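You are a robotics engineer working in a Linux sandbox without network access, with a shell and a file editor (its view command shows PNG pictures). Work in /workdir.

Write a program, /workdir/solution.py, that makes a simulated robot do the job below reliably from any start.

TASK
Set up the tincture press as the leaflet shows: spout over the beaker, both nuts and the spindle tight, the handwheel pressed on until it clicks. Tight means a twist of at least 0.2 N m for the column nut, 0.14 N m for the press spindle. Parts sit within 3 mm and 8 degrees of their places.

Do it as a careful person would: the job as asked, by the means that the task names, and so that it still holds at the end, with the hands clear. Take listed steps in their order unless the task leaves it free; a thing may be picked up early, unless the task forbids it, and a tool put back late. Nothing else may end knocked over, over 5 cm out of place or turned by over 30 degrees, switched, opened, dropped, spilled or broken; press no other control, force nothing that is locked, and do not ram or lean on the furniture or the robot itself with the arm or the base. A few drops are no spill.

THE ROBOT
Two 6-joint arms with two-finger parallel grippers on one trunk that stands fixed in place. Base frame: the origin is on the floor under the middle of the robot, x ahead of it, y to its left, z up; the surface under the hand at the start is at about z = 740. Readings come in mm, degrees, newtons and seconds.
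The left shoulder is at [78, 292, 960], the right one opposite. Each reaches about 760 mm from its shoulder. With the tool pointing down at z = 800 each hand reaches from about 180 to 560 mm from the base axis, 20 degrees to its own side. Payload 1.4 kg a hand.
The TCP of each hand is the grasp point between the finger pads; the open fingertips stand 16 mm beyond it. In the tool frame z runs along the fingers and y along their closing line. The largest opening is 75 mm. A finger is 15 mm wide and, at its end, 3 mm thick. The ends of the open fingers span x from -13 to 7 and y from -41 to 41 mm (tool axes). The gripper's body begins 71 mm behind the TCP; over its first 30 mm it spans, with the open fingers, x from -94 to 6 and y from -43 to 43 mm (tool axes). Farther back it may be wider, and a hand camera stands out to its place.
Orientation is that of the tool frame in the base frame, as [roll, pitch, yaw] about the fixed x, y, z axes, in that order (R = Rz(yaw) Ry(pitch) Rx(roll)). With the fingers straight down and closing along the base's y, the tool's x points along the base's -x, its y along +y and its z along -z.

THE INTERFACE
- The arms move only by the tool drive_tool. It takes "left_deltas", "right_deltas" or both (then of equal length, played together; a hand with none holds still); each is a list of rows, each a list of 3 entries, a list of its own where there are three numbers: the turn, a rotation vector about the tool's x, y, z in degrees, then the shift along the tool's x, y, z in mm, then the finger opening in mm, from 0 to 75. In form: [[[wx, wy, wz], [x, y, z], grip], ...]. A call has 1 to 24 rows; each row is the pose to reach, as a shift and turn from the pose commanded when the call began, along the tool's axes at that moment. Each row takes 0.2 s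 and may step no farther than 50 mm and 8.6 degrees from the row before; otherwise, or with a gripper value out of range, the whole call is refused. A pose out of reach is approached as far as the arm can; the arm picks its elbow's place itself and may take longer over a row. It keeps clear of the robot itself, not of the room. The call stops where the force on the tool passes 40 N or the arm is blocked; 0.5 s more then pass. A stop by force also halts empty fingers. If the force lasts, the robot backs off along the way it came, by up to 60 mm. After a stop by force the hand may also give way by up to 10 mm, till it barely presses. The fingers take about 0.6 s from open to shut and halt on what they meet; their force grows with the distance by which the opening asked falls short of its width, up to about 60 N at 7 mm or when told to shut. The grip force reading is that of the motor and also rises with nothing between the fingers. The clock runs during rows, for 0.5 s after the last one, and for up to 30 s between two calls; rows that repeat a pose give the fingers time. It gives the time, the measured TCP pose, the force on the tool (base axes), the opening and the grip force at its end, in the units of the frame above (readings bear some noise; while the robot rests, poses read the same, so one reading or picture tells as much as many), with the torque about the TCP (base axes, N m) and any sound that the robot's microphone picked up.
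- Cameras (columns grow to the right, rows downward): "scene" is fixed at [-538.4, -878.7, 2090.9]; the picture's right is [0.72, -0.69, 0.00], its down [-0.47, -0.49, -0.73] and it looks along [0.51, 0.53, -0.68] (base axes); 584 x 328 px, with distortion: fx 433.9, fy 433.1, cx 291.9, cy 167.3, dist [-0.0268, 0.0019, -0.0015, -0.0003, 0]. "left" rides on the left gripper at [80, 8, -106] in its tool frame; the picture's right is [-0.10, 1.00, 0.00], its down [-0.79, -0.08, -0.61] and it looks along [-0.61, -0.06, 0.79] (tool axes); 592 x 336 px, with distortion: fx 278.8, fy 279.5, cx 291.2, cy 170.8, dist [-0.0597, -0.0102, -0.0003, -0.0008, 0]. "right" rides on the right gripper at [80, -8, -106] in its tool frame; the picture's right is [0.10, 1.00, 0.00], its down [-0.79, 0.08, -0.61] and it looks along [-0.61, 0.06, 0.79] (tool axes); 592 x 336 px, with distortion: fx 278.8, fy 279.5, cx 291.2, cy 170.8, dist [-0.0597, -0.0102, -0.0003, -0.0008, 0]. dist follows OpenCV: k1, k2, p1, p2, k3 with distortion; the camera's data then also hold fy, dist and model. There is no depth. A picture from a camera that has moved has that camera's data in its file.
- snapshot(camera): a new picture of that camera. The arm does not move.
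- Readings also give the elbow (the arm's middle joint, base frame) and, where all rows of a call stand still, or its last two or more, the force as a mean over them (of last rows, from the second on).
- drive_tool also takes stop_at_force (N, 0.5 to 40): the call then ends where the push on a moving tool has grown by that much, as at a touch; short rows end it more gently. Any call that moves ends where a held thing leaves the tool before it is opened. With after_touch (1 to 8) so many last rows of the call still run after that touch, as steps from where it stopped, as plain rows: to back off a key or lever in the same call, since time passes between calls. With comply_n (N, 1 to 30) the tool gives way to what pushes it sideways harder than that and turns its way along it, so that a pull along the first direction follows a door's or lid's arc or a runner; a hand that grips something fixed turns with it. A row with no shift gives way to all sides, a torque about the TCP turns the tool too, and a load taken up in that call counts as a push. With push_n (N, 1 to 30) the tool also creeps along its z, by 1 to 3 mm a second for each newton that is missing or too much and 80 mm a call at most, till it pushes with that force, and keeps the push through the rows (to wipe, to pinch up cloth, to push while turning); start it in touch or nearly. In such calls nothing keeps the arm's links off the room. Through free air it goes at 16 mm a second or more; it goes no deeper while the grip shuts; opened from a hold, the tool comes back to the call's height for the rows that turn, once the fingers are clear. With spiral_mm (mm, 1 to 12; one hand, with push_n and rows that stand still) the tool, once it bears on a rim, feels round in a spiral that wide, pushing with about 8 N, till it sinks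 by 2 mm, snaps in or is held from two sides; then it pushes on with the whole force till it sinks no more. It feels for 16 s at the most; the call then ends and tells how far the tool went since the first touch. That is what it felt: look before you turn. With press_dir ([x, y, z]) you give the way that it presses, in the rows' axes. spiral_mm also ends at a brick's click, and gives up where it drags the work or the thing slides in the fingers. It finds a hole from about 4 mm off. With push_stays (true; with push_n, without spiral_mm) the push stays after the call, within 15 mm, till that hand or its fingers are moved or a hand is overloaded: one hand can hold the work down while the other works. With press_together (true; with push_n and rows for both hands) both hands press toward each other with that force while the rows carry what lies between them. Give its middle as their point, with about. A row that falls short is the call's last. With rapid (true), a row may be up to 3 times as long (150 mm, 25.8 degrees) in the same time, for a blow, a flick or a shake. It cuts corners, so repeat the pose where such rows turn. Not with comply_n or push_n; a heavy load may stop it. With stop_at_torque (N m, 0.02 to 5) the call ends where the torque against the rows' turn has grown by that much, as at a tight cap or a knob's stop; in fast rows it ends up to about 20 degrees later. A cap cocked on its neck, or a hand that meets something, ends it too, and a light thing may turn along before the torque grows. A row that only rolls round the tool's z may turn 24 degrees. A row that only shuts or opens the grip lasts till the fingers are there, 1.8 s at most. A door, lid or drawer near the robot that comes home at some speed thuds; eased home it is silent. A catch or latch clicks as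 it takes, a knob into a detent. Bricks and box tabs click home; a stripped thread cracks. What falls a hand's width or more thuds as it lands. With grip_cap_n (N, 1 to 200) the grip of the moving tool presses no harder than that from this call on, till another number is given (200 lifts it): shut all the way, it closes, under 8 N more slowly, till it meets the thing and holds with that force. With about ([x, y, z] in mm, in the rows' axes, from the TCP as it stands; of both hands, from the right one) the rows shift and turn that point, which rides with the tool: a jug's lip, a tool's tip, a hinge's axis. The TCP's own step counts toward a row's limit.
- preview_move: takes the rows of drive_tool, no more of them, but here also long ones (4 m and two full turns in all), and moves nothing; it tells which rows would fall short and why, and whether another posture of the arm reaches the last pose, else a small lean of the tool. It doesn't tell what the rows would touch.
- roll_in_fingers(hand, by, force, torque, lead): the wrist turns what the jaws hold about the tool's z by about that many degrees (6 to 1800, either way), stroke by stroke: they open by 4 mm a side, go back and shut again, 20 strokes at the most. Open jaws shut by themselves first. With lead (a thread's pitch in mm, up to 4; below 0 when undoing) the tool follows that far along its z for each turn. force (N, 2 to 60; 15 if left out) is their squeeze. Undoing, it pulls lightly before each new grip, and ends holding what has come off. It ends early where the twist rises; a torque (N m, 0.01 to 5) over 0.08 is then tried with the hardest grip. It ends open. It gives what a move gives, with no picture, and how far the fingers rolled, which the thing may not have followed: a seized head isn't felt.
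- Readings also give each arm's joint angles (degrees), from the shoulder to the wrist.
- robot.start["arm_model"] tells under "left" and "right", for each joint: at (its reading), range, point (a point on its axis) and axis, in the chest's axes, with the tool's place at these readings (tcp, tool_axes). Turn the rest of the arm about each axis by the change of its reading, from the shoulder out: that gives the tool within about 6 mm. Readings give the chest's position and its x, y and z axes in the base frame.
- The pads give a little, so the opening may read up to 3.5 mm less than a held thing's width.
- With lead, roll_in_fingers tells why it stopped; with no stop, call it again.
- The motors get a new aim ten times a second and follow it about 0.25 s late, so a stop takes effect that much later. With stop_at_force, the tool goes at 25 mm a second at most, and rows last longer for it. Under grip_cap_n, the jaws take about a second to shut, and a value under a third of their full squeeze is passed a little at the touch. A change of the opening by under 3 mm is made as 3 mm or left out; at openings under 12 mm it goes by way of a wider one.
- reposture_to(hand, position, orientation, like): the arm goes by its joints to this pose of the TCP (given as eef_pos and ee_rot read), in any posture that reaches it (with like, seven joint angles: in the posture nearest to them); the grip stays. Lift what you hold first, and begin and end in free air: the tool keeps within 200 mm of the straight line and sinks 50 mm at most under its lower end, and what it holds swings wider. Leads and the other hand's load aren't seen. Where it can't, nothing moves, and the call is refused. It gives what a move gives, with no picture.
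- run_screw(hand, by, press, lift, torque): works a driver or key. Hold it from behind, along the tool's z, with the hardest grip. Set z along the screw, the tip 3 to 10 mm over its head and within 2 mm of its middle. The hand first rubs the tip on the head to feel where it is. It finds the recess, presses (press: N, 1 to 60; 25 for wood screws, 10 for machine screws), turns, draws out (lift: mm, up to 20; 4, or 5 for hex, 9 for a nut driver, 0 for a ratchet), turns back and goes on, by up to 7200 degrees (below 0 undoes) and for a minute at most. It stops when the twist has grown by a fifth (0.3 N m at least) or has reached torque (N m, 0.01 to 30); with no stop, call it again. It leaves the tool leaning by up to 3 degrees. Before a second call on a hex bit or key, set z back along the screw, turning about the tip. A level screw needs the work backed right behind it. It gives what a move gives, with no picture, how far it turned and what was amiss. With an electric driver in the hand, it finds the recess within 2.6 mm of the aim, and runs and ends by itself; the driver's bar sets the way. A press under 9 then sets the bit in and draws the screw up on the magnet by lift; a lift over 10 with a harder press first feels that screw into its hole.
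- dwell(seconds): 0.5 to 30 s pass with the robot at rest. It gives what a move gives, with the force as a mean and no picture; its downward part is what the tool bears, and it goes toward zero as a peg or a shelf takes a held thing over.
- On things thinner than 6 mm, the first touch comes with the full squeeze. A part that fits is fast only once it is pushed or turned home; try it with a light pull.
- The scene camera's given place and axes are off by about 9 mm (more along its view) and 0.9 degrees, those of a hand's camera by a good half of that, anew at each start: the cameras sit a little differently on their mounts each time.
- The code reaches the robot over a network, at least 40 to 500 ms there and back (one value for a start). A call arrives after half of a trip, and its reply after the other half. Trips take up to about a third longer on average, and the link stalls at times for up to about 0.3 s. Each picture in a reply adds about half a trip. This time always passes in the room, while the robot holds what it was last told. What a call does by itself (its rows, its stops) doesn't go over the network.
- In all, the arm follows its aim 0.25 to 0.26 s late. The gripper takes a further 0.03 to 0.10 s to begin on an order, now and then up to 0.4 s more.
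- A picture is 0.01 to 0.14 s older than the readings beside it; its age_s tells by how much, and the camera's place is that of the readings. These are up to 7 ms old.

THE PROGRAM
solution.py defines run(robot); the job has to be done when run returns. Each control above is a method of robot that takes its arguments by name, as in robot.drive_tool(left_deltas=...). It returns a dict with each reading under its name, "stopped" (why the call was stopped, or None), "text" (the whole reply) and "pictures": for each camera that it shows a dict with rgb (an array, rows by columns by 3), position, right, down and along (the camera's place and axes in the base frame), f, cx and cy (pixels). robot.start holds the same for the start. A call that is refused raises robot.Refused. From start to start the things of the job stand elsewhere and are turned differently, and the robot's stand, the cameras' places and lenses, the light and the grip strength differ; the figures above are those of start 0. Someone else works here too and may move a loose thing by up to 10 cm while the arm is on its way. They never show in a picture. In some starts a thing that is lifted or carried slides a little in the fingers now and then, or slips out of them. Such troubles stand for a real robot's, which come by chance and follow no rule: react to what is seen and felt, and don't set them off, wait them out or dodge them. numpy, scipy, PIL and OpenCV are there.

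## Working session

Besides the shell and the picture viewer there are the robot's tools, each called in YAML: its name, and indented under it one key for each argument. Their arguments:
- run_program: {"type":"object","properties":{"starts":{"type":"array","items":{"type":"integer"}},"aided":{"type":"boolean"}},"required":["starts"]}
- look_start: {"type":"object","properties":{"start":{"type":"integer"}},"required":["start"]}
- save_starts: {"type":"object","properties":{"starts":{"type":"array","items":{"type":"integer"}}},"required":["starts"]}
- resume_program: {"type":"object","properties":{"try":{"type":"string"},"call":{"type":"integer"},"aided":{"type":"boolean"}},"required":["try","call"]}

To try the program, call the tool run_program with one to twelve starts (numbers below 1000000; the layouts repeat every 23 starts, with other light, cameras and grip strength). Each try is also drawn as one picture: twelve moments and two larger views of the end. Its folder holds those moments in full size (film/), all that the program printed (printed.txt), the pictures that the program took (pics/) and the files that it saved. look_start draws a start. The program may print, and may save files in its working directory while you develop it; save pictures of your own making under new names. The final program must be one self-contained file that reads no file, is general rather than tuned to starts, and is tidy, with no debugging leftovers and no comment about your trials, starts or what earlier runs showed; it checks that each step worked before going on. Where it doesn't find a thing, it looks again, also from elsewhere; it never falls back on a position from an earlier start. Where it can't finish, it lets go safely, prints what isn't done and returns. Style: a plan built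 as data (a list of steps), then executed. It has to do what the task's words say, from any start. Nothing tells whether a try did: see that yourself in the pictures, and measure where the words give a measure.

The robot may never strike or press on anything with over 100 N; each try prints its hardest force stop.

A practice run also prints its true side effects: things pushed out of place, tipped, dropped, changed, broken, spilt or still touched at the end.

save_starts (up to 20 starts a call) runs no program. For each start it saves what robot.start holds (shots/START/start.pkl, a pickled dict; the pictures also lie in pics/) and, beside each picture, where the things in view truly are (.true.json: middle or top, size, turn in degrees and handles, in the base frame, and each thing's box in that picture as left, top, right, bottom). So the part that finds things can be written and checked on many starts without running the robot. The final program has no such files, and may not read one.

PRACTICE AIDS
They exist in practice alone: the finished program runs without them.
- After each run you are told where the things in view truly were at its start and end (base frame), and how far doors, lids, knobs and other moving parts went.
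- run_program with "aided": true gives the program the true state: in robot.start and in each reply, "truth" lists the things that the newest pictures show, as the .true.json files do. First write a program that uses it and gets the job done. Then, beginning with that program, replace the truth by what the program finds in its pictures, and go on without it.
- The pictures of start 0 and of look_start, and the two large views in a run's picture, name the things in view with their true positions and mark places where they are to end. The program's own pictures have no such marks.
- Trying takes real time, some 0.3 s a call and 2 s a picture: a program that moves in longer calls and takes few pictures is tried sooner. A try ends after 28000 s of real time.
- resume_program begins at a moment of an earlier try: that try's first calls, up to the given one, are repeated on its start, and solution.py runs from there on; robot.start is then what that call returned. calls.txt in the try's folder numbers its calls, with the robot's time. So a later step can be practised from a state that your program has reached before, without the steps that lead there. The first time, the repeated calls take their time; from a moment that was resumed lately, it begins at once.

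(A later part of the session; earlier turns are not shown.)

```bash
cd /workdir; cat src/a_*.py src/b_*.py
```

```text
import contextlib
import functools
import itertools
import math
import re
from dataclasses import dataclass, field, replace

import cv2
import numpy as np
from scipy.linalg import block_diag
from scipy.optimize import least_squares
from scipy.spatial.transform import Rotation

# ---------------------------------------------------------------- geometry (mm, degrees)

TABLE = 740.0
UP = np.array([0.0, 0.0, 1.0])
DOWN = np.diag([-1.0, 1.0, -1.0])


def spin(axis, angle):
    """The turn round a coordinate axis. Like most helpers here, it also takes arrays."""
    a, i, j = np.radians(angle), (axis + 1) % 3, (axis + 2) % 3
    R = np.zeros(a.shape + (3, 3))
    R[..., axis, axis] = 1
    R[..., i, i] = R[..., j, j] = np.cos(a)
    R[..., j, i], R[..., i, j] = np.sin(a), -np.sin(a)
    return R


rot_x, rot_y, rot_z = (functools.partial(spin, axis) for axis in range(3))


def rot(vector):
    return cv2.Rodrigues(np.radians(np.asarray(vector, float)))[0]


def rotvec(R):
    return Rotation.from_matrix(R).as_rotvec(degrees=True)


def pose(R=np.eye(3), p=np.zeros(3)):
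    T = np.zeros(np.broadcast_shapes(R.shape[:-2], np.shape(p)[:-1]) + (4, 4))
    T[..., :3, :3], T[..., :3, 3], T[..., 3, 3] = R, p, 1
    return T


def inverse(T):
    return np.linalg.inv(T)


def apply(T, points):
    if np.ndim(points) == 1:
        return T[..., :3, :3] @ points + T[..., :3, 3]
    return points @ np.swapaxes(T[..., :3, :3], -1, -2) + T[..., None, :3, 3]


def shifted(T, by):
    return pose(T[..., :3, :3], T[..., :3, 3] + by)


def raised(T, by):
    return shifted(T, np.multiply.outer(by, UP))


def turned(T, angle, about):
    """T after a turn round the vertical through a point."""
    R = rot_z(angle)
    return pose(R, about - (R @ about[..., None])[..., 0]) @ T


def between(A, B, t):
    return pose(A[:3, :3] @ rot(rotvec(A[:3, :3].T @ B[:3, :3]) * t), A[:3, 3] * (1 - t) + B[:3, 3] * t)


def on_table(x, y, yaw=0.0):
    return pose(rot_z(yaw), [x, y, TABLE])


def hand_pose(p, yaw, pitch):
    """The fingers close level and point `pitch` off straight down, towards `yaw`."""
    return pose(rot_z(yaw) @ rot_y(np.negative(pitch)) @ DOWN, p)


def wrap(angle, period=360.0):
    return (angle + period / 2) % period - period / 2


def bearing(v):
    return np.degrees(np.arctan2(v[..., 1], v[..., 0]))


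def heading(angle):
    return rot_z(angle)[..., 0]


def yaw_of(T):
    return bearing(T[..., :3, 0])


def tilt_of(T):
    return np.degrees(np.arccos(np.clip(T[..., 2, 2], -1, 1)))


def norm(v):
    return np.sqrt(np.square(v).sum(-1))


def unit(v):
    return v / (norm(v)[..., None] + 1e-9)


def grid(*axes):
    return np.stack(np.meshgrid(*axes, indexing="ij"), -1).reshape(-1, len(axes))


def span(half, step):
    n = int(half / step + 1e-6)
    return np.arange(-n, n + 1) * step


def best_of(costs):
    return np.unravel_index(costs.argmin(), costs.shape)


# ---------------------------------------------------------------- arm kinematics

SIGN = {"left": 1, "right": -1}
LOW = np.array([-148.0, -88, 2, -88, 2, -118])
HIGH = np.array([173.0, 118, 175, 88, 178, 118])
UPPER_ARM, FOREARM, WRIST = 264.0, np.array([245.0, 0, 60]), 74.0
HAND = np.array([44.0, 0, 166.3])


def shoulder(side):
    return np.array([60.0, 300.0 * SIGN[side], 960.0])


def chain(side, q):
    """A point on each joint's axis, the axes, and the tool's pose."""
    s = SIGN[side]
    A1 = rot_z(-s * q[..., 0])
    A2 = A1 @ rot_y(q[..., 1])
    A3 = A2 @ rot_y(q[..., 2] - 90)
    A4 = A3 @ rot_y(q[..., 3] - 90)
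    A5 = A4 @ rot_x(s * (q[..., 4] - 90))
    R = A5 @ rot_z(s * q[..., 5]) @ DOWN
    p2 = shoulder(side) + 20 * A1[..., 0]
    p3 = p2 + UPPER_ARM * A2[..., 2]
    p4 = p3 + A3 @ FOREARM
    p5 = p4 - WRIST * A4[..., 2]
    axes = [-s * A1[..., 2], A1[..., 1], A1[..., 1], A1[..., 1], s * A4[..., 0], s * A5[..., 2]]
    return np.stack([p2 - 20 * A1[..., 0], p2, p3, p4, p5, p5], -2), np.stack(axes, -2), pose(R, p5 + R @ HAND)


def forward(side, q):
    return chain(side, q)[2]


def solve(side, T):
    """The joint angles for a tool pose. Where it is too far away, the elbow comes out stretched."""
    s = SIGN[side]
    w = T[..., :3, 3] - T[..., :3, :3] @ HAND - shoulder(side)
    azimuth = bearing(w)
    M = rot_z(-azimuth) @ T[..., :3, :3] @ DOWN
    lean = np.arctan2(M[..., 0, 2], M[..., 2, 2])
    swing = np.arcsin(np.clip(-M[..., 1, 2], -1, 1))
    roll = np.arctan2(M[..., 1, 0], M[..., 1, 1])
    r, z = norm(w[..., :2]) - 20 + WRIST * np.sin(lean), w[..., 2] + WRIST * np.cos(lean)
    fore = norm(FOREARM)
    bend = np.arccos(np.clip((r * r + z * z - UPPER_ARM ** 2 - fore ** 2) / (2 * UPPER_ARM * fore), -1, 1))
    q2 = np.degrees(np.arctan2(r, z) - np.arctan2(fore * np.sin(bend), UPPER_ARM + fore * np.cos(bend)))
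    q3 = np.degrees(bend + math.atan2(FOREARM[2], FOREARM[0]))
    return np.stack([-s * azimuth, q2, q3, np.degrees(lean) + 180 - q2 - q3,
                     90 + s * np.degrees(swing), s * np.degrees(roll)], -1)


def slack(q):
    """How many degrees the joints are from their limits and the elbow from being stretched."""
    return np.minimum(np.minimum(q - LOW, HIGH - q).min(-1), 0.6 * (q[..., 2] - 24))


def twists(side, q, about):
    """Per degree of each joint: the shift of a point riding on the tool, and the tool's turn."""
    points, axes, _ = chain(side, q)
    return np.vstack([np.radians(np.cross(axes, about - points)).T, axes.T])


# ---------------------------------------------------------------- shapes of the parts

# How a line of a part shows in pictures: as a step in colour, a thin stroke, or a blue stripe.
EDGE, WIRE, STRIPE = range(3)


def circle(r, z, at, step):
    n = max(10, int(2 * math.pi * r / step))
    a = (np.arange(n) + 0.5) * 2 * math.pi / n
    return (np.c_[at[0] + r * np.cos(a), at[1] + r * np.sin(a), np.full(n, z)],
            np.c_[-np.sin(a), np.cos(a), np.zeros(n)])


def segment(a, b, step):
    a, b = np.asarray(a, float), np.asarray(b, float)
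    n = max(2, int(norm(b - a) / step))
    return a + (b - a) * ((np.arange(n) + 0.5) / n)[:, None], np.tile((b - a) / norm(b - a), (n, 1))


@dataclass
class Drum:
    """A cylinder along the part's z. `shows` names its plain edges: top, bottom, sides."""
    r: float
    z0: float
    z1: float
    shows: str = "tbs"
    at: tuple = (0.0, 0.0)
    hollow: bool = False
    look = EDGE

    def edges(self, eye, step):
        found = [circle(self.r, z, self.at, step) for z, key in ((self.z1, "t"), (self.z0, "b")) if key in self.shows]
        if "s" in self.shows:
            away = eye[:2] - self.at
            half = math.degrees(math.acos(min(1.0, self.r / max(norm(away), 1e-6))))
            for angle in (bearing(away) - half, bearing(away) + half):
                foot = np.r_[self.at, 0.0] + self.r * heading(angle)
                found.append(segment(foot + self.z0 * UP, foot + self.z1 * UP, step))
        return found

    def hides(self, points, rays, near):
        o = points[:, :2] - self.at
        a, b = (rays[:, :2] ** 2).sum(1), (o * rays[:, :2]).sum(1)
        disc = b * b - a * ((o * o).sum(1) - (self.r - 0.3) ** 2)
        root = np.sqrt(np.maximum(disc, 0))
        enter, leave = (-b - root) / a, (-b + root) / a
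        za, zb = (self.z0 + 0.3 - points[:, 2]) / rays[:, 2], (self.z1 - 0.3 - points[:, 2]) / rays[:, 2]
        low, high = np.maximum(np.minimum(za, zb), near), np.minimum(np.maximum(za, zb), 1)
        if self.hollow:
            return (disc > 0) & (((enter > low) & (enter < high)) | ((leave > low) & (leave < high)))
        return (disc > 0) & (np.maximum(enter, low) < np.minimum(leave, high))

    def distance(self, points):
        radial = norm(points[:, :2] - self.at) - self.r
        if self.hollow:
            radial = np.abs(radial + 0.7) - 0.7
        axial = np.maximum(self.z0 - points[:, 2], points[:, 2] - self.z1)
        return np.hypot(np.maximum(radial, 0), np.maximum(axial, 0)) + np.minimum(np.maximum(radial, axial), 0)

    def skin(self):
        return [circle(self.r, z, self.at, 8)[0] for z in np.linspace(self.z0, self.z1, 2 + int((self.z1 - self.z0) / 20))]

    def corners(self):
        return grid([self.at[0] - self.r, self.at[0] + self.r], [self.at[1] - self.r, self.at[1] + self.r],
                    [self.z0, self.z1])


@dataclass
class Box:
    low: tuple
    high: tuple
    shows: bool = True
    look = EDGE

    def edges(self, eye, step):
        pairs = itertools.combinations(self.corners(), 2) if self.shows else ()
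        return [segment(a, b, step) for a, b in pairs if np.count_nonzero(a != b) == 1]

    def hides(self, points, rays, near):
        a, b = (np.add(self.low, 0.3) - points) / rays, (np.subtract(self.high, 0.3) - points) / rays
        return np.maximum(np.minimum(a, b).max(1), near) < np.minimum(np.maximum(a, b).min(1), 1)

    def distance(self, points):
        out = np.maximum(self.low - points, points - self.high)
        return norm(np.maximum(out, 0)) + np.minimum(out.max(1), 0)

    def skin(self):
        return [self.corners()] + [points for points, _ in Box(self.low, self.high).edges(None, 10)]

    def corners(self):
        return grid(*zip(self.low, self.high))


@dataclass
class Ring:
    """A circle drawn on a part: the edge of a hole, or the middle of a wire or a stripe."""
    r: float
    z: float
    at: tuple = (0.0, 0.0)
    look: int = EDGE
    near_half: bool = False

    def edges(self, eye, step):
        points, directions = circle(self.r, self.z, self.at, min(step / (1 + (self.look == STRIPE)), self.r / 3))
        seen = ((points[:, :2] - self.at) * (eye - points)[:, :2]).sum(1) > (0 if self.near_half else -np.inf)
        return [(points[seen], directions[seen])]


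@dataclass
class Line:
    a: tuple
    b: tuple
    look: int = EDGE

    def edges(self, eye, step):
        return [segment(self.a, self.b, step)]


class Shape:
    def __init__(self, *pieces, step=3.0):
        self.pieces, self.step = pieces, step
        self.solids = [p for p in pieces if isinstance(p, (Drum, Box))]
        corners = np.vstack([p.corners() for p in self.solids])
        self.low, self.high = corners.min(0), corners.max(0)
        self.middle = (self.low + self.high) / 2
        self.radius = norm(self.high - self.low) / 2
        self.height = self.high[2]
        self.skin = np.vstack([points for solid in self.solids for points in solid.skin()])

    def outline(self, eye):
        """Points on the edges as seen from `eye`, their directions, and their looks."""
        found = [(p, d, np.full(len(p), piece.look)) for piece in self.pieces for p, d in piece.edges(eye, self.step)]
        return tuple(np.concatenate(column) for column in zip(*found))

    def hides(self, eye, points):
        rays = eye - points
        rays[np.abs(rays) < 1e-6] = 1e-6
        near = 1 / norm(rays)
        return np.any([solid.hides(points, rays, near) for solid in self.solids], axis=0)

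    def distance(self, points):
        return np.min([solid.distance(points) for solid in self.solids], axis=0)


PEDESTAL = (0.0, 22.0)
BEAKER_RING = (0.0, -45.5)
COLUMNS = ((72.0, 22.0), (-72.0, 22.0))
BOARD_TOP, PEDESTAL_TOP, COLUMN_TOP, STUD_TOP = 18.0, 64.0, 178.5, 205.0
SPOUT = Shape(Box((-7, -62, 5), (7, -38, 6.5), False), Line((-6.3, -61.8, 5.7), (6.3, -61.8, 5.7), WIRE),
              *[line for x in (-6.3, 6.3) for line in (
                  Line((x, -38, 13.8), (x, -61.8, 13.8), WIRE), Line((x, -61.8, 13.8), (x, -61.8, 5), WIRE),
                  Line((1.1 * x, -38, 5), (1.1 * x, -61.8, 5)))], step=2.0)

SHAPES = {
    "base": Shape(Box((-100, -78, 0), (100, 78, BOARD_TOP)), Drum(42, BOARD_TOP, PEDESTAL_TOP, "bs", PEDESTAL),
                  Ring(40.5, 65.6, PEDESTAL, WIRE), Ring(23.1, 19.9, BEAKER_RING, WIRE),
                  *[piece for at in COLUMNS for piece in (
                      Drum(12.4, BOARD_TOP, 23.7, "t", at), Drum(7.7, 26, COLUMN_TOP, "ts", at),
                      Drum(3.9, COLUMN_TOP, STUD_TOP, "ts", at))], step=4.0),
    "beaker": Shape(Drum(20, 0, 39.6, "bs", hollow=True), Ring(19.9, 33.8, look=STRIPE), step=2.5),
    "pan": Shape(Drum(38, 0, 22, "s", hollow=True), Ring(38, 0, near_half=True), Ring(36.7, 1.6),
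                 Ring(37.4, 21.6, look=WIRE), *SPOUT.pieces, step=2.5),
    "plate": Shape(Drum(26.3, 0.3, 10, "tb"), Ring(3.8, 9.7)),
    "basket": Shape(Drum(29, 0, 70, "bs", hollow=True), Ring(28.4, 70, look=WIRE)),
    "herb": Shape(Drum(23.7, 1, 47), Ring(24, 24, look=WIRE, near_half=True)),
    "piston": Shape(Drum(26.4, 0, 12), Drum(10.8, 12, 29.5, "ts")),
    "block": Shape(Drum(22, 0, 24), Ring(7.6, 24)),
    "bar": Shape(Box((-88, -15, 0), (88, 15, 17.8)), Drum(13.8, 17.8, 22, "tb"), Ring(8.2, 22),
                 Ring(4.3, 17.8, (72, 0)), Ring(4.3, 17.8, (-72, 0))),
    "nut": Shape(Drum(13.9, 4, 14), Drum(8.5, 0, 4, ""), Ring(4.0, 14), step=2.0),
    "spindle": Shape(Drum(5.7, 0, 23.4, "bs"), Drum(6.3, 23.4, 60.7, "s"), Drum(12.8, 60.7, 74.3),
                     Drum(3.9, 74.3, 85.2, "ts"), step=2.0),
    "wheel": Shape(Drum(28.5, 5.8, 18), Drum(12, 0, 5.8, "")),
    "rest": Shape(Box((-32, -32, 0), (32, 32, 34)), Ring(7, 34)),
}


def lying(kind, x, y, yaw=0.0):
    """The pose of a part that lies on the table by itself."""
    flat = pose(rot_y(-83.3) @ rot_z(180), [42, 0, 5.7]) if kind == "spindle" else pose()
    return on_table(x, y, yaw) @ flat


# Straight edges of the left gripper's fingers with the jaws shut; the right one is its mirror image.
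FINGER_EDGES = np.array([
    [-8.36, -0.12, 13.25, -43.27, -1.68, -27.13], [7.11, -2.64, 12.95, 6.61, -7.1, -9.8],
    [7.1, -8.47, -15.53, 6.92, -22.85, -49.58], [3.0, -24.25, -62.44, -10.0, -24.28, -62.4],
    [-7.64, 0.12, 12.42, -36.09, 1.47, -20.13], [7.04, 3.04, 13.08, 6.91, 6.75, -7.13],
    [7.08, 7.59, -12.45, 6.64, 20.31, -41.87], [5.44, 24.47, -50.0, 4.77, 25.06, -63.89]])
FINGER_DARK_SIDE = np.array([1, -1, -1, -1, -1, 1, 1, 1])
FINGER_HULLS = (
    [[7, 0, 16], [-8, 0, 16], [7, 3, 16], [7, 7, -10], [-29, 0, -10], [-29, 4, -10]],
    [[7, 7, -10], [7, 0, -10], [-29, 0, -10], [7, 24, -47], [6, 25, -66], [-62, 0, -42], [-56, 25, -56],
     [-62, 0, -66], [6, 0, -66]],
    [[-62, 0, -42], [-95, 0, -53], [-95, 0, -66], [-95, 25, -66], [-95, 25, -56], [-56, 25, -56], [-56, 25, -66]])


def gripper_hulls(side, opening):
    """Convex pieces of the gripper, in the tool's frame."""
    half = opening / 2
    hulls = [(np.array(hull, float) + [0, half, 0]) * [1, way, 1] for hull in FINGER_HULLS for way in (1, -1)]
    hulls.append(grid([-10, 7], [half - 33, half + 20], [-76, -65]) * [1, SIGN[side], 1])
    hulls.append(grid([-94, 6], [-43, 43], [-92, -75]))
    return hulls


@functools.lru_cache(maxsize=None)
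def gripper_balls(side, opening):
    """The gripper as balls (x, y, z, radius in the tool's frame), with a margin that grows away from the tips."""
    points = np.vstack([np.linspace(a, b, 2 + int(norm(a - b) / 5)) for hull in gripper_hulls(side, opening)[:6]
                        for a, b in itertools.combinations(hull, 2)])
    cells = np.floor(points / np.where(points[:, 2:] > -12, [6, 3, 6], [13, 9, 13]))
    points = points[np.unique(cells, axis=0, return_index=True)[1]]
    fingers = np.c_[points, np.interp(-points[:, 2], [0, 60], [0, 6])]
    rails = np.c_[grid(np.linspace(-84, -4, 4), [-32, 0, 32], [-80]), np.full(12, 21)]
    return np.vstack([fingers, rails, [[-44, 0, -112, 42], [-44, 0, -140, 42], [-44, 0, -170, 46], [5, 0, -120, 20],
                                       [30, 0, -120, 20], [56, 0, -120, 20], [84, 8 * SIGN[side], -117, 32]]])


def wrist_motor(side, points, axes):
    """Points in the motor that stands out from the wrist, and in its bracket."""
    out, up = SIGN[side] * axes[..., 4, :], (points[..., 3, :] - points[..., 4, :]) / WRIST
    return np.stack([points[..., 4, :] + a * out + b * up for a, b in ((35, 0), (62, 0), (55, 40))], -2)


def arm_balls(side, q, opening):
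    """Middles and radii of balls that cover an arm, for each of the postures."""
    points, axes, tool = chain(side, q)
    hand = gripper_balls(side, round(opening))
    links = [np.linspace(points[..., k, :], points[..., k + 1, :], n, axis=-2) for k, n in ((1, 6), (2, 7), (3, 2))]
    radii = np.r_[0, np.full(5, 60), np.full(7, 52), np.full(2, 48), np.full(3, 39), hand[:, 3]]
    return np.concatenate(links + [wrist_motor(side, points, axes), apply(tool, hand[:, :3])], -2), radii


BODY = Shape(Box((-80, -450, 850), (162, 450, 895)), Box((-80, -450, TABLE), (140, 450, 850)),
             Box((-200, -110, 895), (60, 110, 2000)),
             *[Drum(58, 895, 1050, at=shoulder(side)[:2]) for side in SIGN])
```

```bash
cd /workdir; cat src/d_*.py src/e_*.py
```

```text
# ---------------------------------------------------------------- what is known, and how well

PLAY = np.array([0.22, 0.2, 0.25, 0.3, 0.35, 0.25])


def doubt_on_table(kind, size):
    """The spread of a part's pose, in mm and degrees along its own axes, where it lies on the table."""
    return size * np.array([0.1, 1, 1, 1, 0.1, 0.1] if kind == "spindle" else [1, 1, 0.01, 0.01, 0.01, 0.8])


def offset_prior(side):
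    """The joints' true angles differ from the readings in ways that turn the hand more than they shift it."""
    q = np.array([0.0, 16, 82, 82, 90, 0])
    J = twists(side, q, forward(side, q)[:3, 3]) / np.array([3, 3, 3, 2, 1.7, 3])[:, None]
    return inverse(J.T @ J)


def frame_twists(T, origin, about):
    """Per mm and degree along a frame's own axes: the shift of a point riding on it, and its turn."""
    R = T[:3, :3]
    return np.block([[R, np.radians(np.cross(R.T, about - origin)).T], [0 * R, R]])


class Belief:
    """A Kalman filter over the arms' errors and the things' poses, with six unknowns for each."""

    def __init__(self):
        self.keys, self.P, self.things = [], np.zeros((0, 0)), []

    def block(self, key):
        first = 6 * self.keys.index(key)
        return slice(first, first + 6)

    def reset(self, key, spread):
        """Starts afresh on a key, with a covariance or six standard deviations."""
        self.forget(key)
        self.keys.append(key)
        self.P = block_diag(self.P, spread if np.ndim(spread) == 2 else np.diag(np.square(spread)))

    def forget(self, key):
        if key in self.keys:
            self.P = np.delete(np.delete(self.P, self.block(key), 0), self.block(key), 1)
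            self.keys.remove(key)

    def loosen(self, key, spread, kept=1.0):
        block = self.block(key)
        self.P[block] *= kept
        self.P[:, block] *= kept
        self.P[block, block] += np.diag(np.square(spread))

    def follow(self, old, new):
        """The play in an arm's joints changes as it moves."""
        moved = norm(new.joints - old.joints)
        kept = math.exp(-moved / 60) * (1 - 0.3 * min(moved, 1))
        new.play = old.play * kept
        self.keys[self.keys.index(old)] = new
        self.loosen(new, PLAY * math.sqrt(1 - kept ** 2), kept)

    def put(self, thing, parent, local, spread):
        thing.parent, thing.local = parent, local
        self.reset(thing, spread)
        if thing not in self.things:
            self.things.append(thing)

    @contextlib.contextmanager
    def recalling(self, views):
        """Lets pictures be used that were taken from earlier stances."""
        earlier = {view.stance for view in views} - set(self.keys)
        for stance in earlier:
            self.reset(stance, PLAY)
        yield
        for stance in earlier:
            self.forget(stance)

    def saved(self, *more):
        return self.P.copy(), self.keys[:], self.things[:], [(key, dict(vars(key))) for key in (*self.keys, *more)]

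    def restore(self, saved):
        P, self.keys[:], self.things[:], states = saved
        self.P = P.copy()
        for key, state in states:
            vars(key).update(state)

    def nudge(self, step):
        for key, part in zip(self.keys, step.reshape(-1, 6)):
            key.nudge(part)

    def influence(self, owner, about):
        """How each unknown shifts and turns a thing, a view or a stance at a point."""
        M = np.zeros((6, len(self.P)))
        if isinstance(owner, Thing):
            M[:, self.block(owner)] = frame_twists(owner.pose, owner.middle, about)
            M += self.influence(getattr(owner.parent, "stance", owner.parent), about)
        elif isinstance(owner, View):
            M[:, self.block(owner.arm.mount)] = frame_twists(owner.camera(), owner.camera()[:3, 3], about)
            M += self.influence(owner.stance, about)
        elif owner is not None:
            M[:, self.block(owner)] = M[:, self.block(owner.arm)] = twists(owner.arm.side, owner.true_joints(), about)
        return M

    def relation(self, view, thing):
        return self.influence(thing, thing.middle) - self.influence(view, thing.middle)

    def seek(self, view, thing, budget):
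        """Scores and changes of the unknowns that bring the thing's outline near edges, each in another way."""
        points, directions, looks = view.outline(thing, self.things)
        if len(points) < 14:
            return
        T, every, M = thing.pose, 1 + len(points) // 130, self.relation(view, thing)
        world = apply(T, points[::every])
        uv, normals, moves = view.linearise(inverse(view.camera()), world, directions[::every] @ T[:3, :3].T)
        moves = np.concatenate([moves, np.radians(np.cross((world - thing.middle)[..., None], moves, axis=1))], 1)
        root = np.linalg.cholesky(M @ self.P @ M.T + np.diag([0.3, 0.3, 0.3, 0.01, 0.01, 0.01]))
        _, sizes, axes = np.linalg.svd(np.einsum("nik,nk->ni", moves, normals) @ root, full_matrices=False)
        reach, step = 3.5 * sizes / math.sqrt(len(uv)), 1.0
        while np.prod(1 + 2 * np.floor(reach / step)) > budget:
            step *= 1.1
        trials = grid(*[span(3.5, 3.5 * step / r) for r in reach + 1e-9])
        trials = trials[norm(trials) < 4.5]
        motions = (trials @ axes @ root.T).astype(np.float32)
        shifts = np.tensordot(motions, moves.astype(np.float32), (1, 1))
        blur = 1.0 if step < 1.7 else 2.0
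        score = view.edge_score(uv.astype(np.float32) + shifts, normals, looks[::every], blur).mean(1)
        score *= 1 - 0.012 * np.square(trials).sum(1)
        for _ in range(3):
            k = score.argmax()
            if score[k] > 0:
                yield score[k], self.P @ M.T @ np.linalg.solve(root @ root.T, motions[k])
            score[norm((trials - trials[k]) * reach) < 12] = 0

    def refine(self, view, thing, x):
        """Applies a change of the unknowns and improves on it. Tells which share of the outline then meets edges."""
        self.nudge(x)
        for k, reach in enumerate((3, 3, 2, 2)):
            if k in (0, 2):
                outline = view.outline(thing, self.things)
            if len(outline[0]) < 8:
                return 0.0
            H, b, met = self.evidence(view, thing, *outline, reach)
            M = self.relation(view, thing)
            gain = self.P @ M.T @ inverse(np.eye(6) + H @ M @ self.P @ M.T)
            step = gain @ (b + H @ M @ x) - x
            self.nudge(step)
            x = x + step
        P = self.P - gain @ H @ M @ self.P
        self.P = (P + P.T) / 2
        return met / max(len(outline[0]), 24)

    def match(self, view, thing, needed=0.4, guesses=None, tries=3):
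        """Lays the thing's outline on a picture's edges. Keeps the result where enough of it is met; tells how much."""
        before, starts = self.saved(), []
        for thing.local in [thing.local] if guesses is None else guesses:
            starts += [(*start, thing.local) for start in self.seek(view, thing, 12000 if guesses is None else 3000)]
        starts.sort(key=lambda start: -start[0])
        best, after = 0.0, before
        for score, x, local in starts[:tries]:
            if best < 0.62 and score > 0.7 * starts[0][0]:
                self.restore(before)
                thing.local = local
                support = self.refine(view, thing, x)
                if support > 1.25 * best:
                    best, after = support, self.saved()
        self.restore(after if best >= needed else before)
        return best

    def find_spout(self, views, pan, reach, likely=0.0):
        """Turns the pan to where the pictures show its spout; where they don't, to the likeliest hidden place."""
        turns = span(reach, 1.0)
        points, directions, _ = SPOUT.outline(None)
        T = pan.pose @ pose(rot_z(turns))
        points, directions = apply(T, points).reshape(-1, 3), (directions @ T[:, :3, :3].swapaxes(1, 2)).reshape(-1, 3)
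        score = -4 * np.tanh(np.abs(wrap(turns - likely)) / 15) - np.abs(wrap(turns - likely)) / 200
        for view in views:
            uv, normals, moves = view.linearise(inverse(view.camera()), points, directions)
            merit = (view.edge_score(uv, normals, EDGE, 1.0) - 0.12) * view.in_sight(points, self.things)
            score += merit.reshape(len(turns), -1).sum(1) * min(norm(moves).mean(), 1.5) ** 2
        pan.local = pan.local @ pose(rot_z(turns[score.argmax()]))
        turn, block = np.r_[np.radians(np.cross(UP, pan.shape.middle)), UP], self.block(pan)
        self.P[block, block] += 2 * np.outer(turn, turn)
        return score.max()

    def let_slip(self, thing, amount=1.0):
        """A held thing may have slid, mostly up or down, and swung between the pads."""
        B = inverse(frame_twists(thing.local, apply(thing.local, thing.shape.middle), np.zeros(3)))
        up, block = np.r_[thing.parent.pose[2, :3], 0, 0, 0], self.block(thing)
        spread = np.diag(np.square([0.25, 0.1, 0.25, 0.3, 1.5, 0.3])) + 0.3 * np.outer(up, up)
        self.P[block, block] += amount ** 2 * B @ spread @ B.T

    @staticmethod
    def evidence(view, thing, points, directions, looks, reach):
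        """What a picture's edges say about a shift and turn of the thing, allowing for flaws of its model."""
        T, about, camera = thing.pose, thing.middle, view.camera()
        world = apply(T, points)
        uv, normals, moves = view.linearise(inverse(camera), world, directions @ T[:3, :3].T)
        shift, clear = view.find_edges(uv, normals, looks, reach)
        slope = np.einsum("nik,nk->ni", moves, normals)
        J = np.c_[slope, np.radians(np.cross(world - about, slope))]
        weight = clear / (1 + (shift / (0.3 * reach)) ** 2) * 3 / math.sqrt(1 + len(points) / 60)
        H, b = J.T @ (J * weight[:, None]), J.T @ (weight * shift)
        sight = about - camera[:3, 3]
        blur = 0.1 + 0.0004 * norm(sight)
        flaws = block_diag(blur ** 2 * np.eye(3) + np.outer(sight, sight) * (0.4 / thing.shape.radius) ** 2,
                           (40 * blur / thing.shape.radius) ** 2 * np.eye(3))
        damping = inverse(np.eye(6) + H @ flaws)
        return damping @ H, damping @ b, np.count_nonzero((clear > 0.2) & (np.abs(shift) < 1.2))


# ---------------------------------------------------------------- the arms

STICTION = np.array([0.5, 1.2, 1.05, 1.15, 0.78, 0.72])
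DRAG = np.array([0.25, 0.7, 0.65, 0.7, 0.5, 0.5])
SAG = np.array([0, 0.15, 0.15, 0, 0, 0])
STIFFNESS = np.radians([80.0, 80, 80, 10, 10, 10])
ROWS = 24


class Setback(Exception):
    """A step did not turn out as meant."""


class Stop(Setback):
    """The robot ended a move early."""


class Barred(Setback):
    """There is no free path."""


class Link:
    """The robot, with a count of the clicks that it has heard."""

    def __init__(self, robot):
        self.robot, self.start, self.clicks = robot, robot.start, 0

    def call(self, name, **arguments):
        try:
            reply = getattr(self.robot, name)(**arguments)
        except self.robot.Refused as refusal:
            raise Setback(f"{name} was refused: {refusal}") from None
        self.clicks += bool(re.search("heard.*(snap|click)", reply["text"]))
        return reply


def read_joints(reply, side):
    R = Rotation.from_euler("xyz", reply[side + "_ee_rot"], degrees=True).as_matrix()
    return solve(side, pose(R, reply[side + "_eef_pos"]))


def row_length(A, B, shift, turn):
    angle = np.degrees(np.arccos(np.clip(((A[..., :3, :3] * B[..., :3, :3]).sum((-1, -2)) - 1) / 2, -1, 1)))
    return np.maximum(norm(A[..., :3, 3] - B[..., :3, 3]) / shift, angle / turn)


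class Arm:
    """One arm. Poses given to it are true ones; it allows for its joints' offsets and friction."""

    def __init__(self, robot, side, belief):
        self.robot, self.side, self.belief = robot, side, belief
        self.offset, self.droop = np.zeros(6), np.zeros(6)
        self.stance = Stance(self, read_joints(robot.start, side), robot.start[side + "_opening"])
        self.aim, self.grip = self.stance.joints, 75.0
        self.nominal = inverse(self.stance.tool()) @ picture_pose(robot.start["pictures"][side])
        self.mount = Mount(self.nominal)
        self.other = self.held = self.table_tone = None
        belief.reset(self, offset_prior(side))
        belief.reset(self.stance, PLAY)
        belief.reset(self.mount, (0.5, 0.5, 0.7, 0.3, 0.3, 0.3))

    def nudge(self, step):
        self.offset = self.offset + step

    @property
    def pose(self):
        return self.stance.tool()

    @property
    def joints(self):
        return self.stance.joints

    @property
    def opening(self):
        return self.stance.opening

    @property
    def empty(self):
        """Whether the jaws have closed on nothing where the held part should be."""
        return self.opening < max(HANDLING[self.held.kind].width - 10, 1.5)

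    @property
    def sag(self):
        """How far the joints rest beyond their aims, under the arm's weight and its load's."""
        if self.held is None:
            return SAG + self.droop
        middle = apply(self.held.local, self.held.shape.middle)
        return SAG + self.droop + self.strain(self.joints, middle, -UP * HANDLING[self.held.kind].weight)

    @property
    def friction(self):
        """The shoulder's friction grows with the reach."""
        reach = norm(self.pose[:2, 3] - shoulder(self.side)[:2])
        return np.array([1, 0.55 + reach / 900, 1, 1, 1, 1])

    @property
    def strayed(self):
        """By how many degrees a joint is farther from its aim than friction accounts for."""
        return (np.abs(self.aim + self.sag - self.joints) - STICTION * self.friction).max()

    def take_in(self, reply):
        old, self.stance = self.stance, Stance(self, read_joints(reply, self.side), reply[self.side + "_opening"])
        self.belief.follow(old, self.stance)

    def joints_for(self, T):
        q = solve(self.side, T)
        if np.min(slack(q)) < -5:
            raise Setback("a pose is out of reach")
        return q - self.offset - self.stance.play

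    def regain(self, q):
        """Gives the arm a known aim; the last one is lost after a stop, and where the robot shuns its own body."""
        T = forward(self.side, q)
        self.take_in(self.robot.call(
            "reposture_to", hand=self.side, position=T[:3, 3].tolist(),
            orientation=Rotation.from_matrix(T[:3, :3]).as_euler("xyz", degrees=True).tolist()))
        self.aim, self.droop = q, np.zeros(6)

    def pace(self, waypoints, shift=45.0, turn=8.0):
        """Joint angles row by row along waypoints, easing in and out."""
        fine = np.vstack([waypoints[0]] + [np.linspace(a, b, 2 + int(np.abs(b - a).max() / 3))[1:]
                                           for a, b in zip(waypoints, waypoints[1:])])
        poses = forward(self.side, fine)
        covered = np.r_[0, np.cumsum(row_length(poses[:-1], poses[1:], shift, turn) + 1e-6)]
        steps = np.ones(math.ceil(covered[-1]) + (covered[-1] > 2))
        if covered[-1] > 2:
            steps[[0, -1]] = 0.5
        marks = np.cumsum(steps) / steps.sum() * covered[-1]
        return list(np.array([np.interp(marks, covered, column) for column in fine.T]).T)

    def line(self, poses, shift=20.0, turn=8.0):
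        """Rows that take the tool along straight lines through the poses."""
        path = [self.pose]
        for B in poses:
            A, n = path[-1], 1 + int(row_length(path[-1], B, 15, 4))
            path += [between(A, B, (k + 1) / n) for k in range(n)]
        return self.pace(self.joints_for(np.array(path)), shift, turn)

    def led(self, rows):
        """Rows whose aims lead each moving joint by its friction."""
        rates = np.diff([self.joints] + rows, axis=0)
        return list(rows - self.sag + DRAG * self.friction * np.clip(rates / 0.15, -1, 1))

    def shaken(self, q, size=1.6, rows=12):
        """Rows that shake the joints less and less, so that friction holds none of them off its aim."""
        swings = np.linspace(size, 0.7, rows) * np.cos(np.arange(rows) * math.pi / 2)
        return list(q - self.sag + np.outer(np.r_[swings, 0], STICTION * self.friction * [1, 1, -1, 1, 1, 1]))

    def strain(self, q, tip, force):
        """How far the aim must lie beyond the soft joints for a point of the tool to give a force (N)."""
        J = twists(self.side, q + self.offset, apply(forward(self.side, q + self.offset), tip))
        return np.degrees(J[:3]).T @ force / 1000 / STIFFNESS

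    def run(self, rows, grips=None, **options):
        """Plays rows of joint angles, with an opening for each or one for all."""
        drive({self: (rows, grips)}, **options)

    def glide(self, *poses, speed=20.0, grip=None):
        rows = self.led(self.line(poses, speed))
        self.run(rows + rows[-1:], grip)

    def settle(self, T, speed=20.0):
        """Goes to a pose in free air as exactly as the arm can, and learns how it droops there."""
        for attempt in range(3):
            rows = self.line([T], speed)
            self.run(self.led(rows) + self.shaken(rows[-1], 1.6))
            miss = self.joints - rows[-1]
            if np.abs(miss).max() < 0.65:
                self.droop = np.clip(self.droop + 0.5 * miss, -1.2, 1.2)
                return
            if np.abs(miss).max() < 1.4:
                self.droop = np.clip(self.droop + 0.8 * miss, -1.2, 1.2)
            elif attempt < 2:
                self.regain(self.joints)
            else:
                raise Setback("something holds the arm back")

    def bear(self, poses, tip, force, speed=4.0, shake=0.0, turn=8.0, **options):
        """Goes through poses while a point of the tool gives a force; at the end it may shake."""
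        rows = [q + self.strain(q, tip, force) for q in self.line(poses, speed, turn)]
        led = self.led(rows)
        self.run(led + (self.shaken(rows[-1], shake) if shake else led[-1:]), **options)

    def relax(self):
        """Takes the strain off the joints where they stand."""
        self.run(list(np.linspace(self.aim, self.joints - self.sag, 3)[1:]))

    def jaws(self, opening, rows=4, **options):
        self.run([self.aim] * rows, opening, **options)

    def look(self):
        picture = self.robot.call("snapshot", camera=self.side)["pictures"][self.side]
        self.stance.joints = solve(self.side, picture_pose(picture) @ inverse(self.nominal))
        view = View(picture, self.stance)
        view.cover_robot(self.other.stance)
        return view


def drive(moves, free=False, **options):
    """Plays rows for one arm or both. In a free move they are to meet nothing."""
    plans = {}
    for arm, (rows, grips) in moves.items():
        grips = np.broadcast_to(arm.grip if grips is None else grips, len(rows))
        plan, last = [], arm.aim
        for q, grip in zip(rows, grips):
            q = np.clip(q, LOW + 0.3, HIGH - 0.3)
            n = max(1, math.ceil(row_length(forward(arm.side, last), forward(arm.side, q), 49, 8.5)))
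            n += n > 1
            plan += [(last + (q - last) * (k + 1) / n, float(np.clip(grip, 0, 75))) for k in range(n)]
            last = q
        plans[arm] = plan
    count = max(map(len, plans.values()))
    for first in range(0, count, ROWS):
        deltas = {}
        for arm, plan in plans.items():
            part = (plan + plan[-1:] * (count - len(plan)))[first:first + ROWS]
            back = inverse(forward(arm.side, arm.aim))
            steps = [(back @ forward(arm.side, q), grip) for q, grip in part]
            deltas[arm.side + "_deltas"] = [[rotvec(D[:3, :3]).tolist(), D[:3, 3].tolist(), grip] for D, grip in steps]
            arm.aim, arm.grip = part[-1]
        reply = arm.robot.call("drive_tool", **deltas, **options)
        for arm in plans:
            arm.take_in(reply)
        if reply["stopped"]:
            for arm in plans:
                arm.aim = arm.joints
            raise Stop(reply["stopped"])
        if free and any(arm.strayed > 2.5 for arm in plans):
            for arm in plans:
                arm.regain(arm.joints)
            raise Setback("something holds the arm back")
```

```bash
cd /workdir; cat src/f_*.py
```

```text
# ---------------------------------------------------------------- grips

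ANY_TURN = np.arange(0, 360, 7.5)
PAD = np.array([[7.0, 0, -10], [7, 0, 16], [-8, 0, 16], [-29, 0, -10]])
PITCHES = np.arange(-20.0, 61, 5)
CAMERA = np.array([80.0, 8, -106])
HOVER = 22.0


def pinch(tip_height, rise, pitches=PITCHES, at=(0.0, 0.0), yaw=0.0):
    """Hand poses with the tips at a height and the pads' middle, `rise` higher, on a vertical line."""
    hands = hand_pose(np.zeros(3), 0, pitches)
    rim = apply(hands, np.vstack([np.linspace(a, b, 60) for a, b in zip(PAD, np.roll(PAD, 1, 0))]))
    lowest = rim[..., 2].min(1)
    across = np.ma.masked_where(np.abs(rim[..., 2] - lowest[:, None] - rise) > 0.5, rim[..., 0])
    places = np.c_[-(across.min(1) + across.max(1)).data / 2, 0 * lowest, tip_height - lowest]
    return pose(rot_z(yaw), [*at, 0]) @ shifted(hands, places)


def pokes(point, yaws, pitches, rolls):
    """Hand poses that rest the tips of the shut fingers on a point."""
    yaw, pitch, roll = grid(yaws, pitches, rolls).T
    hands = hand_pose(np.zeros(3), yaw, pitch) @ pose(rot_z(roll))
    tips = apply(hands, grid([-8.0, 7], [-3, 3], [16]))
    low = tips[..., 2] < tips[..., 2].min(1, keepdims=True) + 0.5
    return shifted(hands, point - (tips * low[..., None]).sum(1) / low.sum(1, keepdims=True))


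def backed_off(T, by, climb=0.5):
    """Hand poses drawn back and up, so that what was between the fingers stays in view."""
    return shifted(T, by * unit(climb * UP - T[..., :3, 2]))


@dataclass
class Handling:
    """How a kind of part is held: hand poses in its frame, and the turns that leave it looking the same."""
    grips: np.ndarray
    width: float
    force: float = 30.0
    weight: float = 0.4
    turns: tuple = tuple(ANY_TURN)
    gap: float = 20.0
    release: float = 10.0

    def fits(self, opening):
        """Whether jaws that have shut to this opening can be holding the part."""
        return max(self.width - 5.5, 1.5) < opening < self.width + 3.5

    def coming(self, thing):
        """The opening with which the jaws come to the part; on the press they have less room."""
        return self.loose if isinstance(thing.parent, Thing) else min(75, self.width + self.gap)

    @property
    def loose(self):
        return min(75, self.width + self.release)

    @property
    def spins(self):
        return pose(rot_z(np.array(self.turns, float)))


HANDLING = {
    "beaker": Handling(pinch(18, 8), 40, force=15),
    "pan": Handling(np.vstack([pinch(7, 7, PITCHES[::2], 37.3 * heading(a)[:2], a + way)
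                               for a in range(-45, 226, 15) for way in (90, -90) if heading(a + way)[1] > -0.3]),
                    3.5, turns=(0,), release=11),
    "plate": Handling(pinch(3.5, 3.5), 53, gap=18, release=2.5),
    "basket": Handling(pinch(45, 8), 58, force=20, gap=17),
    "herb": Handling(pinch(34, 5), 48, force=6, weight=0.2),
    "piston": Handling(pinch(15, 6), 21.6),
    "block": Handling(pinch(6, 8), 44),
    "bar": Handling(pinch(3, 7), 30, force=60, weight=2.5, turns=(0, 180)),
    "nut": Handling(pinch(3, 6), 28, force=60, weight=0.5, release=12),
    "spindle": Handling(np.vstack([hand_pose(67.5 * UP, yaw, way * np.arange(30.0, 141, 7.5)) @ pose(p=[2, 0, -8])
                                   for yaw, way in ((0, 1), (180, -1))]), 26, force=60, weight=1.1, release=12),
    "wheel": Handling(pinch(5, 7), 57, force=60, gap=18),
}


def likenesses(kind, T):
    """The poses in which a part looks as it does in T."""
    return T @ HANDLING[kind].spins if kind in HANDLING and tilt_of(T) < 45 else T[None]


# ---------------------------------------------------------------- the table from above

CELL = 4.0
CELLS = grid(np.arange(130, 860, CELL), span(860, CELL)).reshape(-1, len(span(860, CELL)), 2)


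def reach_of(side, points):
    return norm(points[..., :2] - shoulder(side)[:2])


def apart_from(points):
    """A map of the cells' distances from the convex hull of some points; inside it they are negative."""
    mask = np.zeros(CELLS.shape[:2], np.uint8)
    corners = (points[:, :2] - CELLS[0, 0])[:, ::-1] / CELL
    cv2.fillConvexPoly(mask, cv2.convexHull((16 * corners).astype(np.int32)), 1, shift=4)
    return CELL * (cv2.distanceTransform(1 - mask, cv2.DIST_L2, 5) - cv2.distanceTransform(mask, cv2.DIST_L2, 5))


def on_map(values, points):
    cells = np.clip((points[..., :2] - CELLS[0, 0]) / CELL + 0.5, 0, np.array(values.shape) - 1).astype(int)
    return values[cells[..., 0], cells[..., 1]]


def foot_of(thing):
    """Points of the thing's own frame that outline it from above."""
    return thing.shape.skin[thing.shape.skin[:, 2] < (100 if thing.kind == "spindle" else 16)]


def drawn(shape, T, point, by):
    """The pose of a part that trails behind one of its points when that is drawn over the table."""
    at = apply(T, point)
    lever = (at - apply(T, shape.middle)) * [1, 1, 0]
    turn = np.cross(lever, by)[..., 2] / ((0.75 * shape.radius) ** 2 + norm(lever) ** 2)
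    return shifted(turned(T, np.degrees(turn), at), by)


# ---------------------------------------------------------------- free postures and paths

# Turns of the shoulder and the elbow that lift the hand.
LIFTS = ((-8, 4), (-12, 0), (-18, 10), (-22, 0), (0, -14), (-12, -14), (-32, 22), (-35, 5), (-55, 30), (-55, 10),
         (-25, -20), (-75, 40))


def awkwardness(side, *stages):
    """How near each candidate comes to the limits of the arm. A stage holds one hand pose for each."""
    postures = [solve(side, hands) for hands in stages]
    least = np.min([slack(q) for q in postures], 0)
    return np.where(least > 4, 3 * np.exp(-np.maximum(least, 0) / 6) + ((postures[0][..., 4] - 90) / 70) ** 2, np.inf)


class Room:
    """Judges postures and paths by their distance from the things, the table and the robot itself."""

    def __init__(self, things):
        self.things, self.beyond, self.off_table = things, np.zeros((200, 200)), None

    def mark_free(self):
        """The table surely reaches as far as the parts; unknown furniture may stand anywhere but before them."""
        self.off_table = apart_from(np.vstack([thing.skin for thing in self.things]))
        unknown = np.ones((200, 200), np.uint8)
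        for thing in self.things:
            for side in SIGN if abs(thing.position[1]) < 150 else ["left" if thing.position[1] > 0 else "right"]:
                corners = np.vstack([thing.skin[:, :2], shoulder(side)[:2], [0, 0]])
                cv2.fillConvexPoly(unknown, cv2.convexHull((corners[:, ::-1] / 10 + [100, 50]).astype(np.int32)), 0)
        self.beyond = 10 * cv2.distanceTransform(unknown, cv2.DIST_L2, 3)

    def outside(self, points):
        cells = np.clip(points[..., :2] / 10 + [50, 100], 0, 199).astype(int)
        return self.beyond[cells[..., 0], cells[..., 1]]

    def standing(self, but):
        return [thing for thing in self.things if thing.parent is None and thing is not but]

    @staticmethod
    def gaps(points, radii, shape, T):
        """Per posture, the least distance of the balls from a shape."""
        near = norm(points - apply(T, shape.middle)) - radii < shape.radius + 40
        found = np.full(near.shape, 40.0)
        found[near] = shape.distance(apply(inverse(T), points[near])) - np.broadcast_to(radii, near.shape)[near]
        return found.min(-1)

    def clearances(self, side, q, opening, skip=(), load=None):
        """Per posture: the distances from the table, from unknown furniture, the body and each thing."""
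        points, radii = arm_balls(side, q, opening)
        if load is not None:
            points = np.concatenate([points, apply(forward(side, q), load)], -2)
            radii = np.r_[radii, np.zeros(len(load))]
        points, height = points.astype(np.float32), points[..., 2] - radii - TABLE
        room = np.maximum(70 + 0.45 * height - self.outside(points) - radii, height - 280)
        body = self.gaps(points[..., 8:, :], (radii + np.where(radii > 34, 14, 8))[8:], BODY, pose())
        return np.stack([height.min(-1), room.min(-1), body]
                        + [self.gaps(points, radii, thing.shape, thing.pose)
                           for thing in self.things if thing not in skip and not isinstance(thing.parent, Arm)], -1)

    def costs(self, side, stages, opening, skip=()):
        """Adds to the candidates' awkwardness how near they come to the things. A grip once taken may graze them."""
        costs, graze = awkwardness(side, *stages), 4 * any(isinstance(thing.parent, Arm) for thing in skip)
        flat, open_ones = costs.reshape(-1), np.flatnonzero(np.isfinite(costs))
        for part in np.array_split(open_ones, 1 + len(open_ones) // 300) if len(open_ones) else ():
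            gaps = np.min([self.clearances(side, solve(side, hands.reshape(-1, 4, 4)[part]), opening, skip)
                           for hands in stages], 0)
            flat[part] += 2 * np.exp(-np.maximum(gaps[:, 2:], 0) / 6).sum(1) + np.maximum(-gaps[:, 1], 0) / 15
            overlap = 0.5 - np.minimum(gaps[:, 0] + 2 * graze, gaps[:, 2:].min(1))
            flat[part] += np.where(overlap > graze, np.inf, 1.5 * overlap.clip(0))
        return flat.reshape(costs.shape)

    def table_costs(self, side, thing, places, grips):
        """For each place and grip: taking the thing up or setting it down."""
        hands = places[..., None, :, :] @ grips
        return self.costs(side, (hands, raised(hands, 20), backed_off(hands, 35), backed_off(hands, 70)),
                          HANDLING[thing.kind].coming(thing), [thing])

    def seat_costs(self, side, thing, seats, grips, entry):
        """For each seat and grip: lowering the thing, in view from `entry` above it, and drawing the hand back."""
        hands = seats[:, None] @ grips
        costs = self.costs(side, (hands, raised(hands, entry + HOVER), backed_off(hands, 15), backed_off(hands, 30)),
                           HANDLING[thing.kind].loose, [thing])
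        eyes = apply(raised(hands, entry + 4), CAMERA * [1, SIGN[side], 1]).reshape(-1, 3)
        hidden = self.hidden(eyes, np.tile(raised(seats[0], entry + 4)[:3, 3], (len(eyes), 1)), thing)
        return costs + 1.5 * hidden.reshape(costs.shape) + ((180 - tilt_of(hands)) / 70) ** 2

    def hidden(self, eyes, points, but=None):
        """Which of the points a thing hides from the eyes."""
        frames = [(thing.shape, inverse(thing.pose)) for thing in self.things if thing is not but]
        return np.any([shape.hides(apply(T, eyes), apply(T, points)) for shape, T in frames], 0)

    def sweeps(self, side, thing, T, grips, sink, rise, longest):
        """For each grip: the cost of the best stroke round the upright thing at T, its first yaw and its last."""
        handling = HANDLING[thing.kind]
        hands = (T @ handling.spins)[:, None] @ grips
        turning = self.costs(side, [hands, raised(hands, -sink)], handling.loose, [thing])
        coming = self.costs(side, [raised(hands, rise), backed_off(hands, 15), backed_off(hands, 32)],
                            handling.loose, [thing])
        free = turning < np.minimum(turning.min(0) + 2, 9)
        steps = np.cumprod([np.roll(free, k, 0) for k in range(1 + int(longest / 7.5))], 0).sum(0) - 1
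        costs = np.where(steps > 3, (turning + coming) / 2 + 25 / np.maximum(steps, 1), np.inf)
        first, each = costs.argmin(0), np.arange(len(grips))
        return costs[first, each], ANY_TURN[first], ANY_TURN[first] - 7.5 * steps[first, each]

    def stops(self, thing, keep_off=()):
        """Poses in which a part could wait on the table, per spot and yaw, and what the crowding there costs."""
        gaps = np.min([*keep_off, *(apart_from(other.skin) for other in self.standing(thing))], 0)
        spots = CELLS[::5, ::5][((gaps > 15) & (self.off_table < -15))[::5, ::5]]
        places = shifted(lying(thing.kind, 0, 0, ANY_TURN[::2]), np.c_[spots, np.zeros(len(spots))][:, None])
        feet = apply(places, foot_of(thing)[::2])
        gap = on_map(gaps, feet).min(-1)
        crowding = np.where((gap > 8) & (on_map(self.off_table, feet).max(-1) < 10), np.exp(-gap.clip(0) / 20), np.inf)
        left, right = (np.abs(reach_of(side, spots) - 330).clip(70) for side in SIGN)
        costs, chosen = np.minimum(crowding, 1.5).mean(1) * 200, []
        for far in (np.maximum(left, right), left, right) * 3:
            if np.isfinite(costs.min(initial=np.inf)):
                chosen.append((costs + far).argmin())
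                costs[norm(spots - spots[chosen[-1]]) < 50] = np.inf
        return places[chosen], crowding[chosen]

    def margins(self, arm, q, opening):
        load = None if arm.held is None else apply(arm.held.local, arm.held.shape.skin)
        gaps = self.clearances(arm.side, q, opening, load=load)
        gaps[:, 1] += 40
        own, radii = arm_balls(arm.side, q, opening)
        other, other_radii = arm_balls(arm.other.side, arm.other.stance.true_joints(), arm.other.opening)
        big, other_big = radii > 5, other_radii > 5
        apart = norm(own[:, big, None] - other[other_big]) - radii[big, None] - other_radii[other_big]
        return np.minimum(gaps.min(1), apart.min((1, 2)) - 50)

    def vantage(self, arm, points, elevations, distances, crosswise=False):
        """A posture from which the arm's camera sees the points; if asked, from another side than the other one's."""
        target, other = points.mean(0), arm.other
        azimuth, elevation, distance, aside, below = grid(np.arange(0, 360, 15.0), elevations, distances,
                                                          [-24, 0, 24], [12, 20]).T
        eyes = target + distance[:, None] * (rot_z(azimuth) @ rot_y(-elevation))[..., 0]
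        hands = hand_pose(np.zeros(3), azimuth + 180 + aside, 52 - elevation + below)
        q = solve(arm.side, shifted(hands, eyes - apply(hands, arm.mount.local[:3, 3])))
        across = np.abs(heading(azimuth - bearing(apply(other.pose, other.mount.local[:3, 3]) - target))[:, 1])
        costs = (distance / 250 / (0.3 + (across if crosswise else 1)) + np.abs(elevation - elevations[1]) / 80
                 + np.exp(-slack(q) / 6) + norm(q - arm.joints) / 600)
        order = [k for k in np.argsort(costs) if slack(q[k]) > 5][:400]
        balls, radii = arm_balls(other.side, other.stance.true_joints(), other.opening)
        best = (np.inf, None)
        for k in order:
            if costs[k] < best[0] and self.margins(arm, q[k][None], 0)[0] > 25:
                rays = unit(eyes[k] - points)[:, None]
                to_balls = balls - points[:, None]
                along = np.clip((to_balls * rays).sum(-1), 0, distance[k])
                hidden = (norm(to_balls - along[..., None] * rays) < 0.8 * radii + 3).any(1)
                hidden |= self.hidden(eyes[k], points + 16 * rays[:, 0])
                best = min(best, (costs[k] + 3 * hidden.mean(), k))
        return None if best[1] is None else q[best[1]]

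    @staticmethod
    def clear_of(side, q):
        """A posture, and others with the hand lifted or drawn back from it."""
        T = forward(side, q)
        lifted = q + [[0, a, b, -a - b, 0, 0] for a, b in LIFTS]
        back = solve(side, np.array([backed_off(T, by, climb) for by in (70, 140) for climb in (0, 0.5, 1.5)]))
        return np.vstack([q, np.clip(np.vstack([lifted, back]), LOW + 3, HIGH - 3)])

    def route(self, arm, goal, opening):
        """The shortest of some paths through the joints' space that keeps clear of everything."""
        start = arm.stance.true_joints()
        ends = forward(arm.side, np.array([start, goal]))[:, :3, 3]
        at_ends = np.minimum(self.margins(arm, np.array([start, goal]), opening), 30)
        nodes = [self.clear_of(arm.side, q) for q in (start, goal)]

        @functools.lru_cache(maxsize=None)
        def shortfall(a, b):
            qa, qb = nodes[a[0]][a[1]], nodes[b[0]][b[1]]
            q = np.linspace(qa, qb, 2 + int(np.abs(qb - qa).max() / 2.5))
            wanted = np.minimum((at_ends + 0.2 * norm(forward(arm.side, q)[:, None, :3, 3] - ends)).min(1), 33) - 4
            return ((wanted - self.margins(arm, q, opening)) / (9 + 0.35 * wanted.clip(0))).max()

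        def waypoints(path):
            return [nodes[end][k] for end, k in path]

        def flaw(path):
            worst = 0.0
            for leg in (0, 2, 1):
                worst = max(worst, shortfall(path[leg], path[leg + 1]) if worst < 1 else 0)
            return worst

        paths = [((0, 0), (0, a), (1, b), (1, 0)) for a in range(len(nodes[0])) for b in range(len(nodes[1]))]
        paths.sort(key=lambda path: norm(np.diff(waypoints(path), axis=0)).sum())
        best = next((path for path in paths if flaw(path) <= 0), None) or min(paths, key=flaw)
        if flaw(best) >= 1:
            raise Barred("no free path")
        return np.array(waypoints(best))
```

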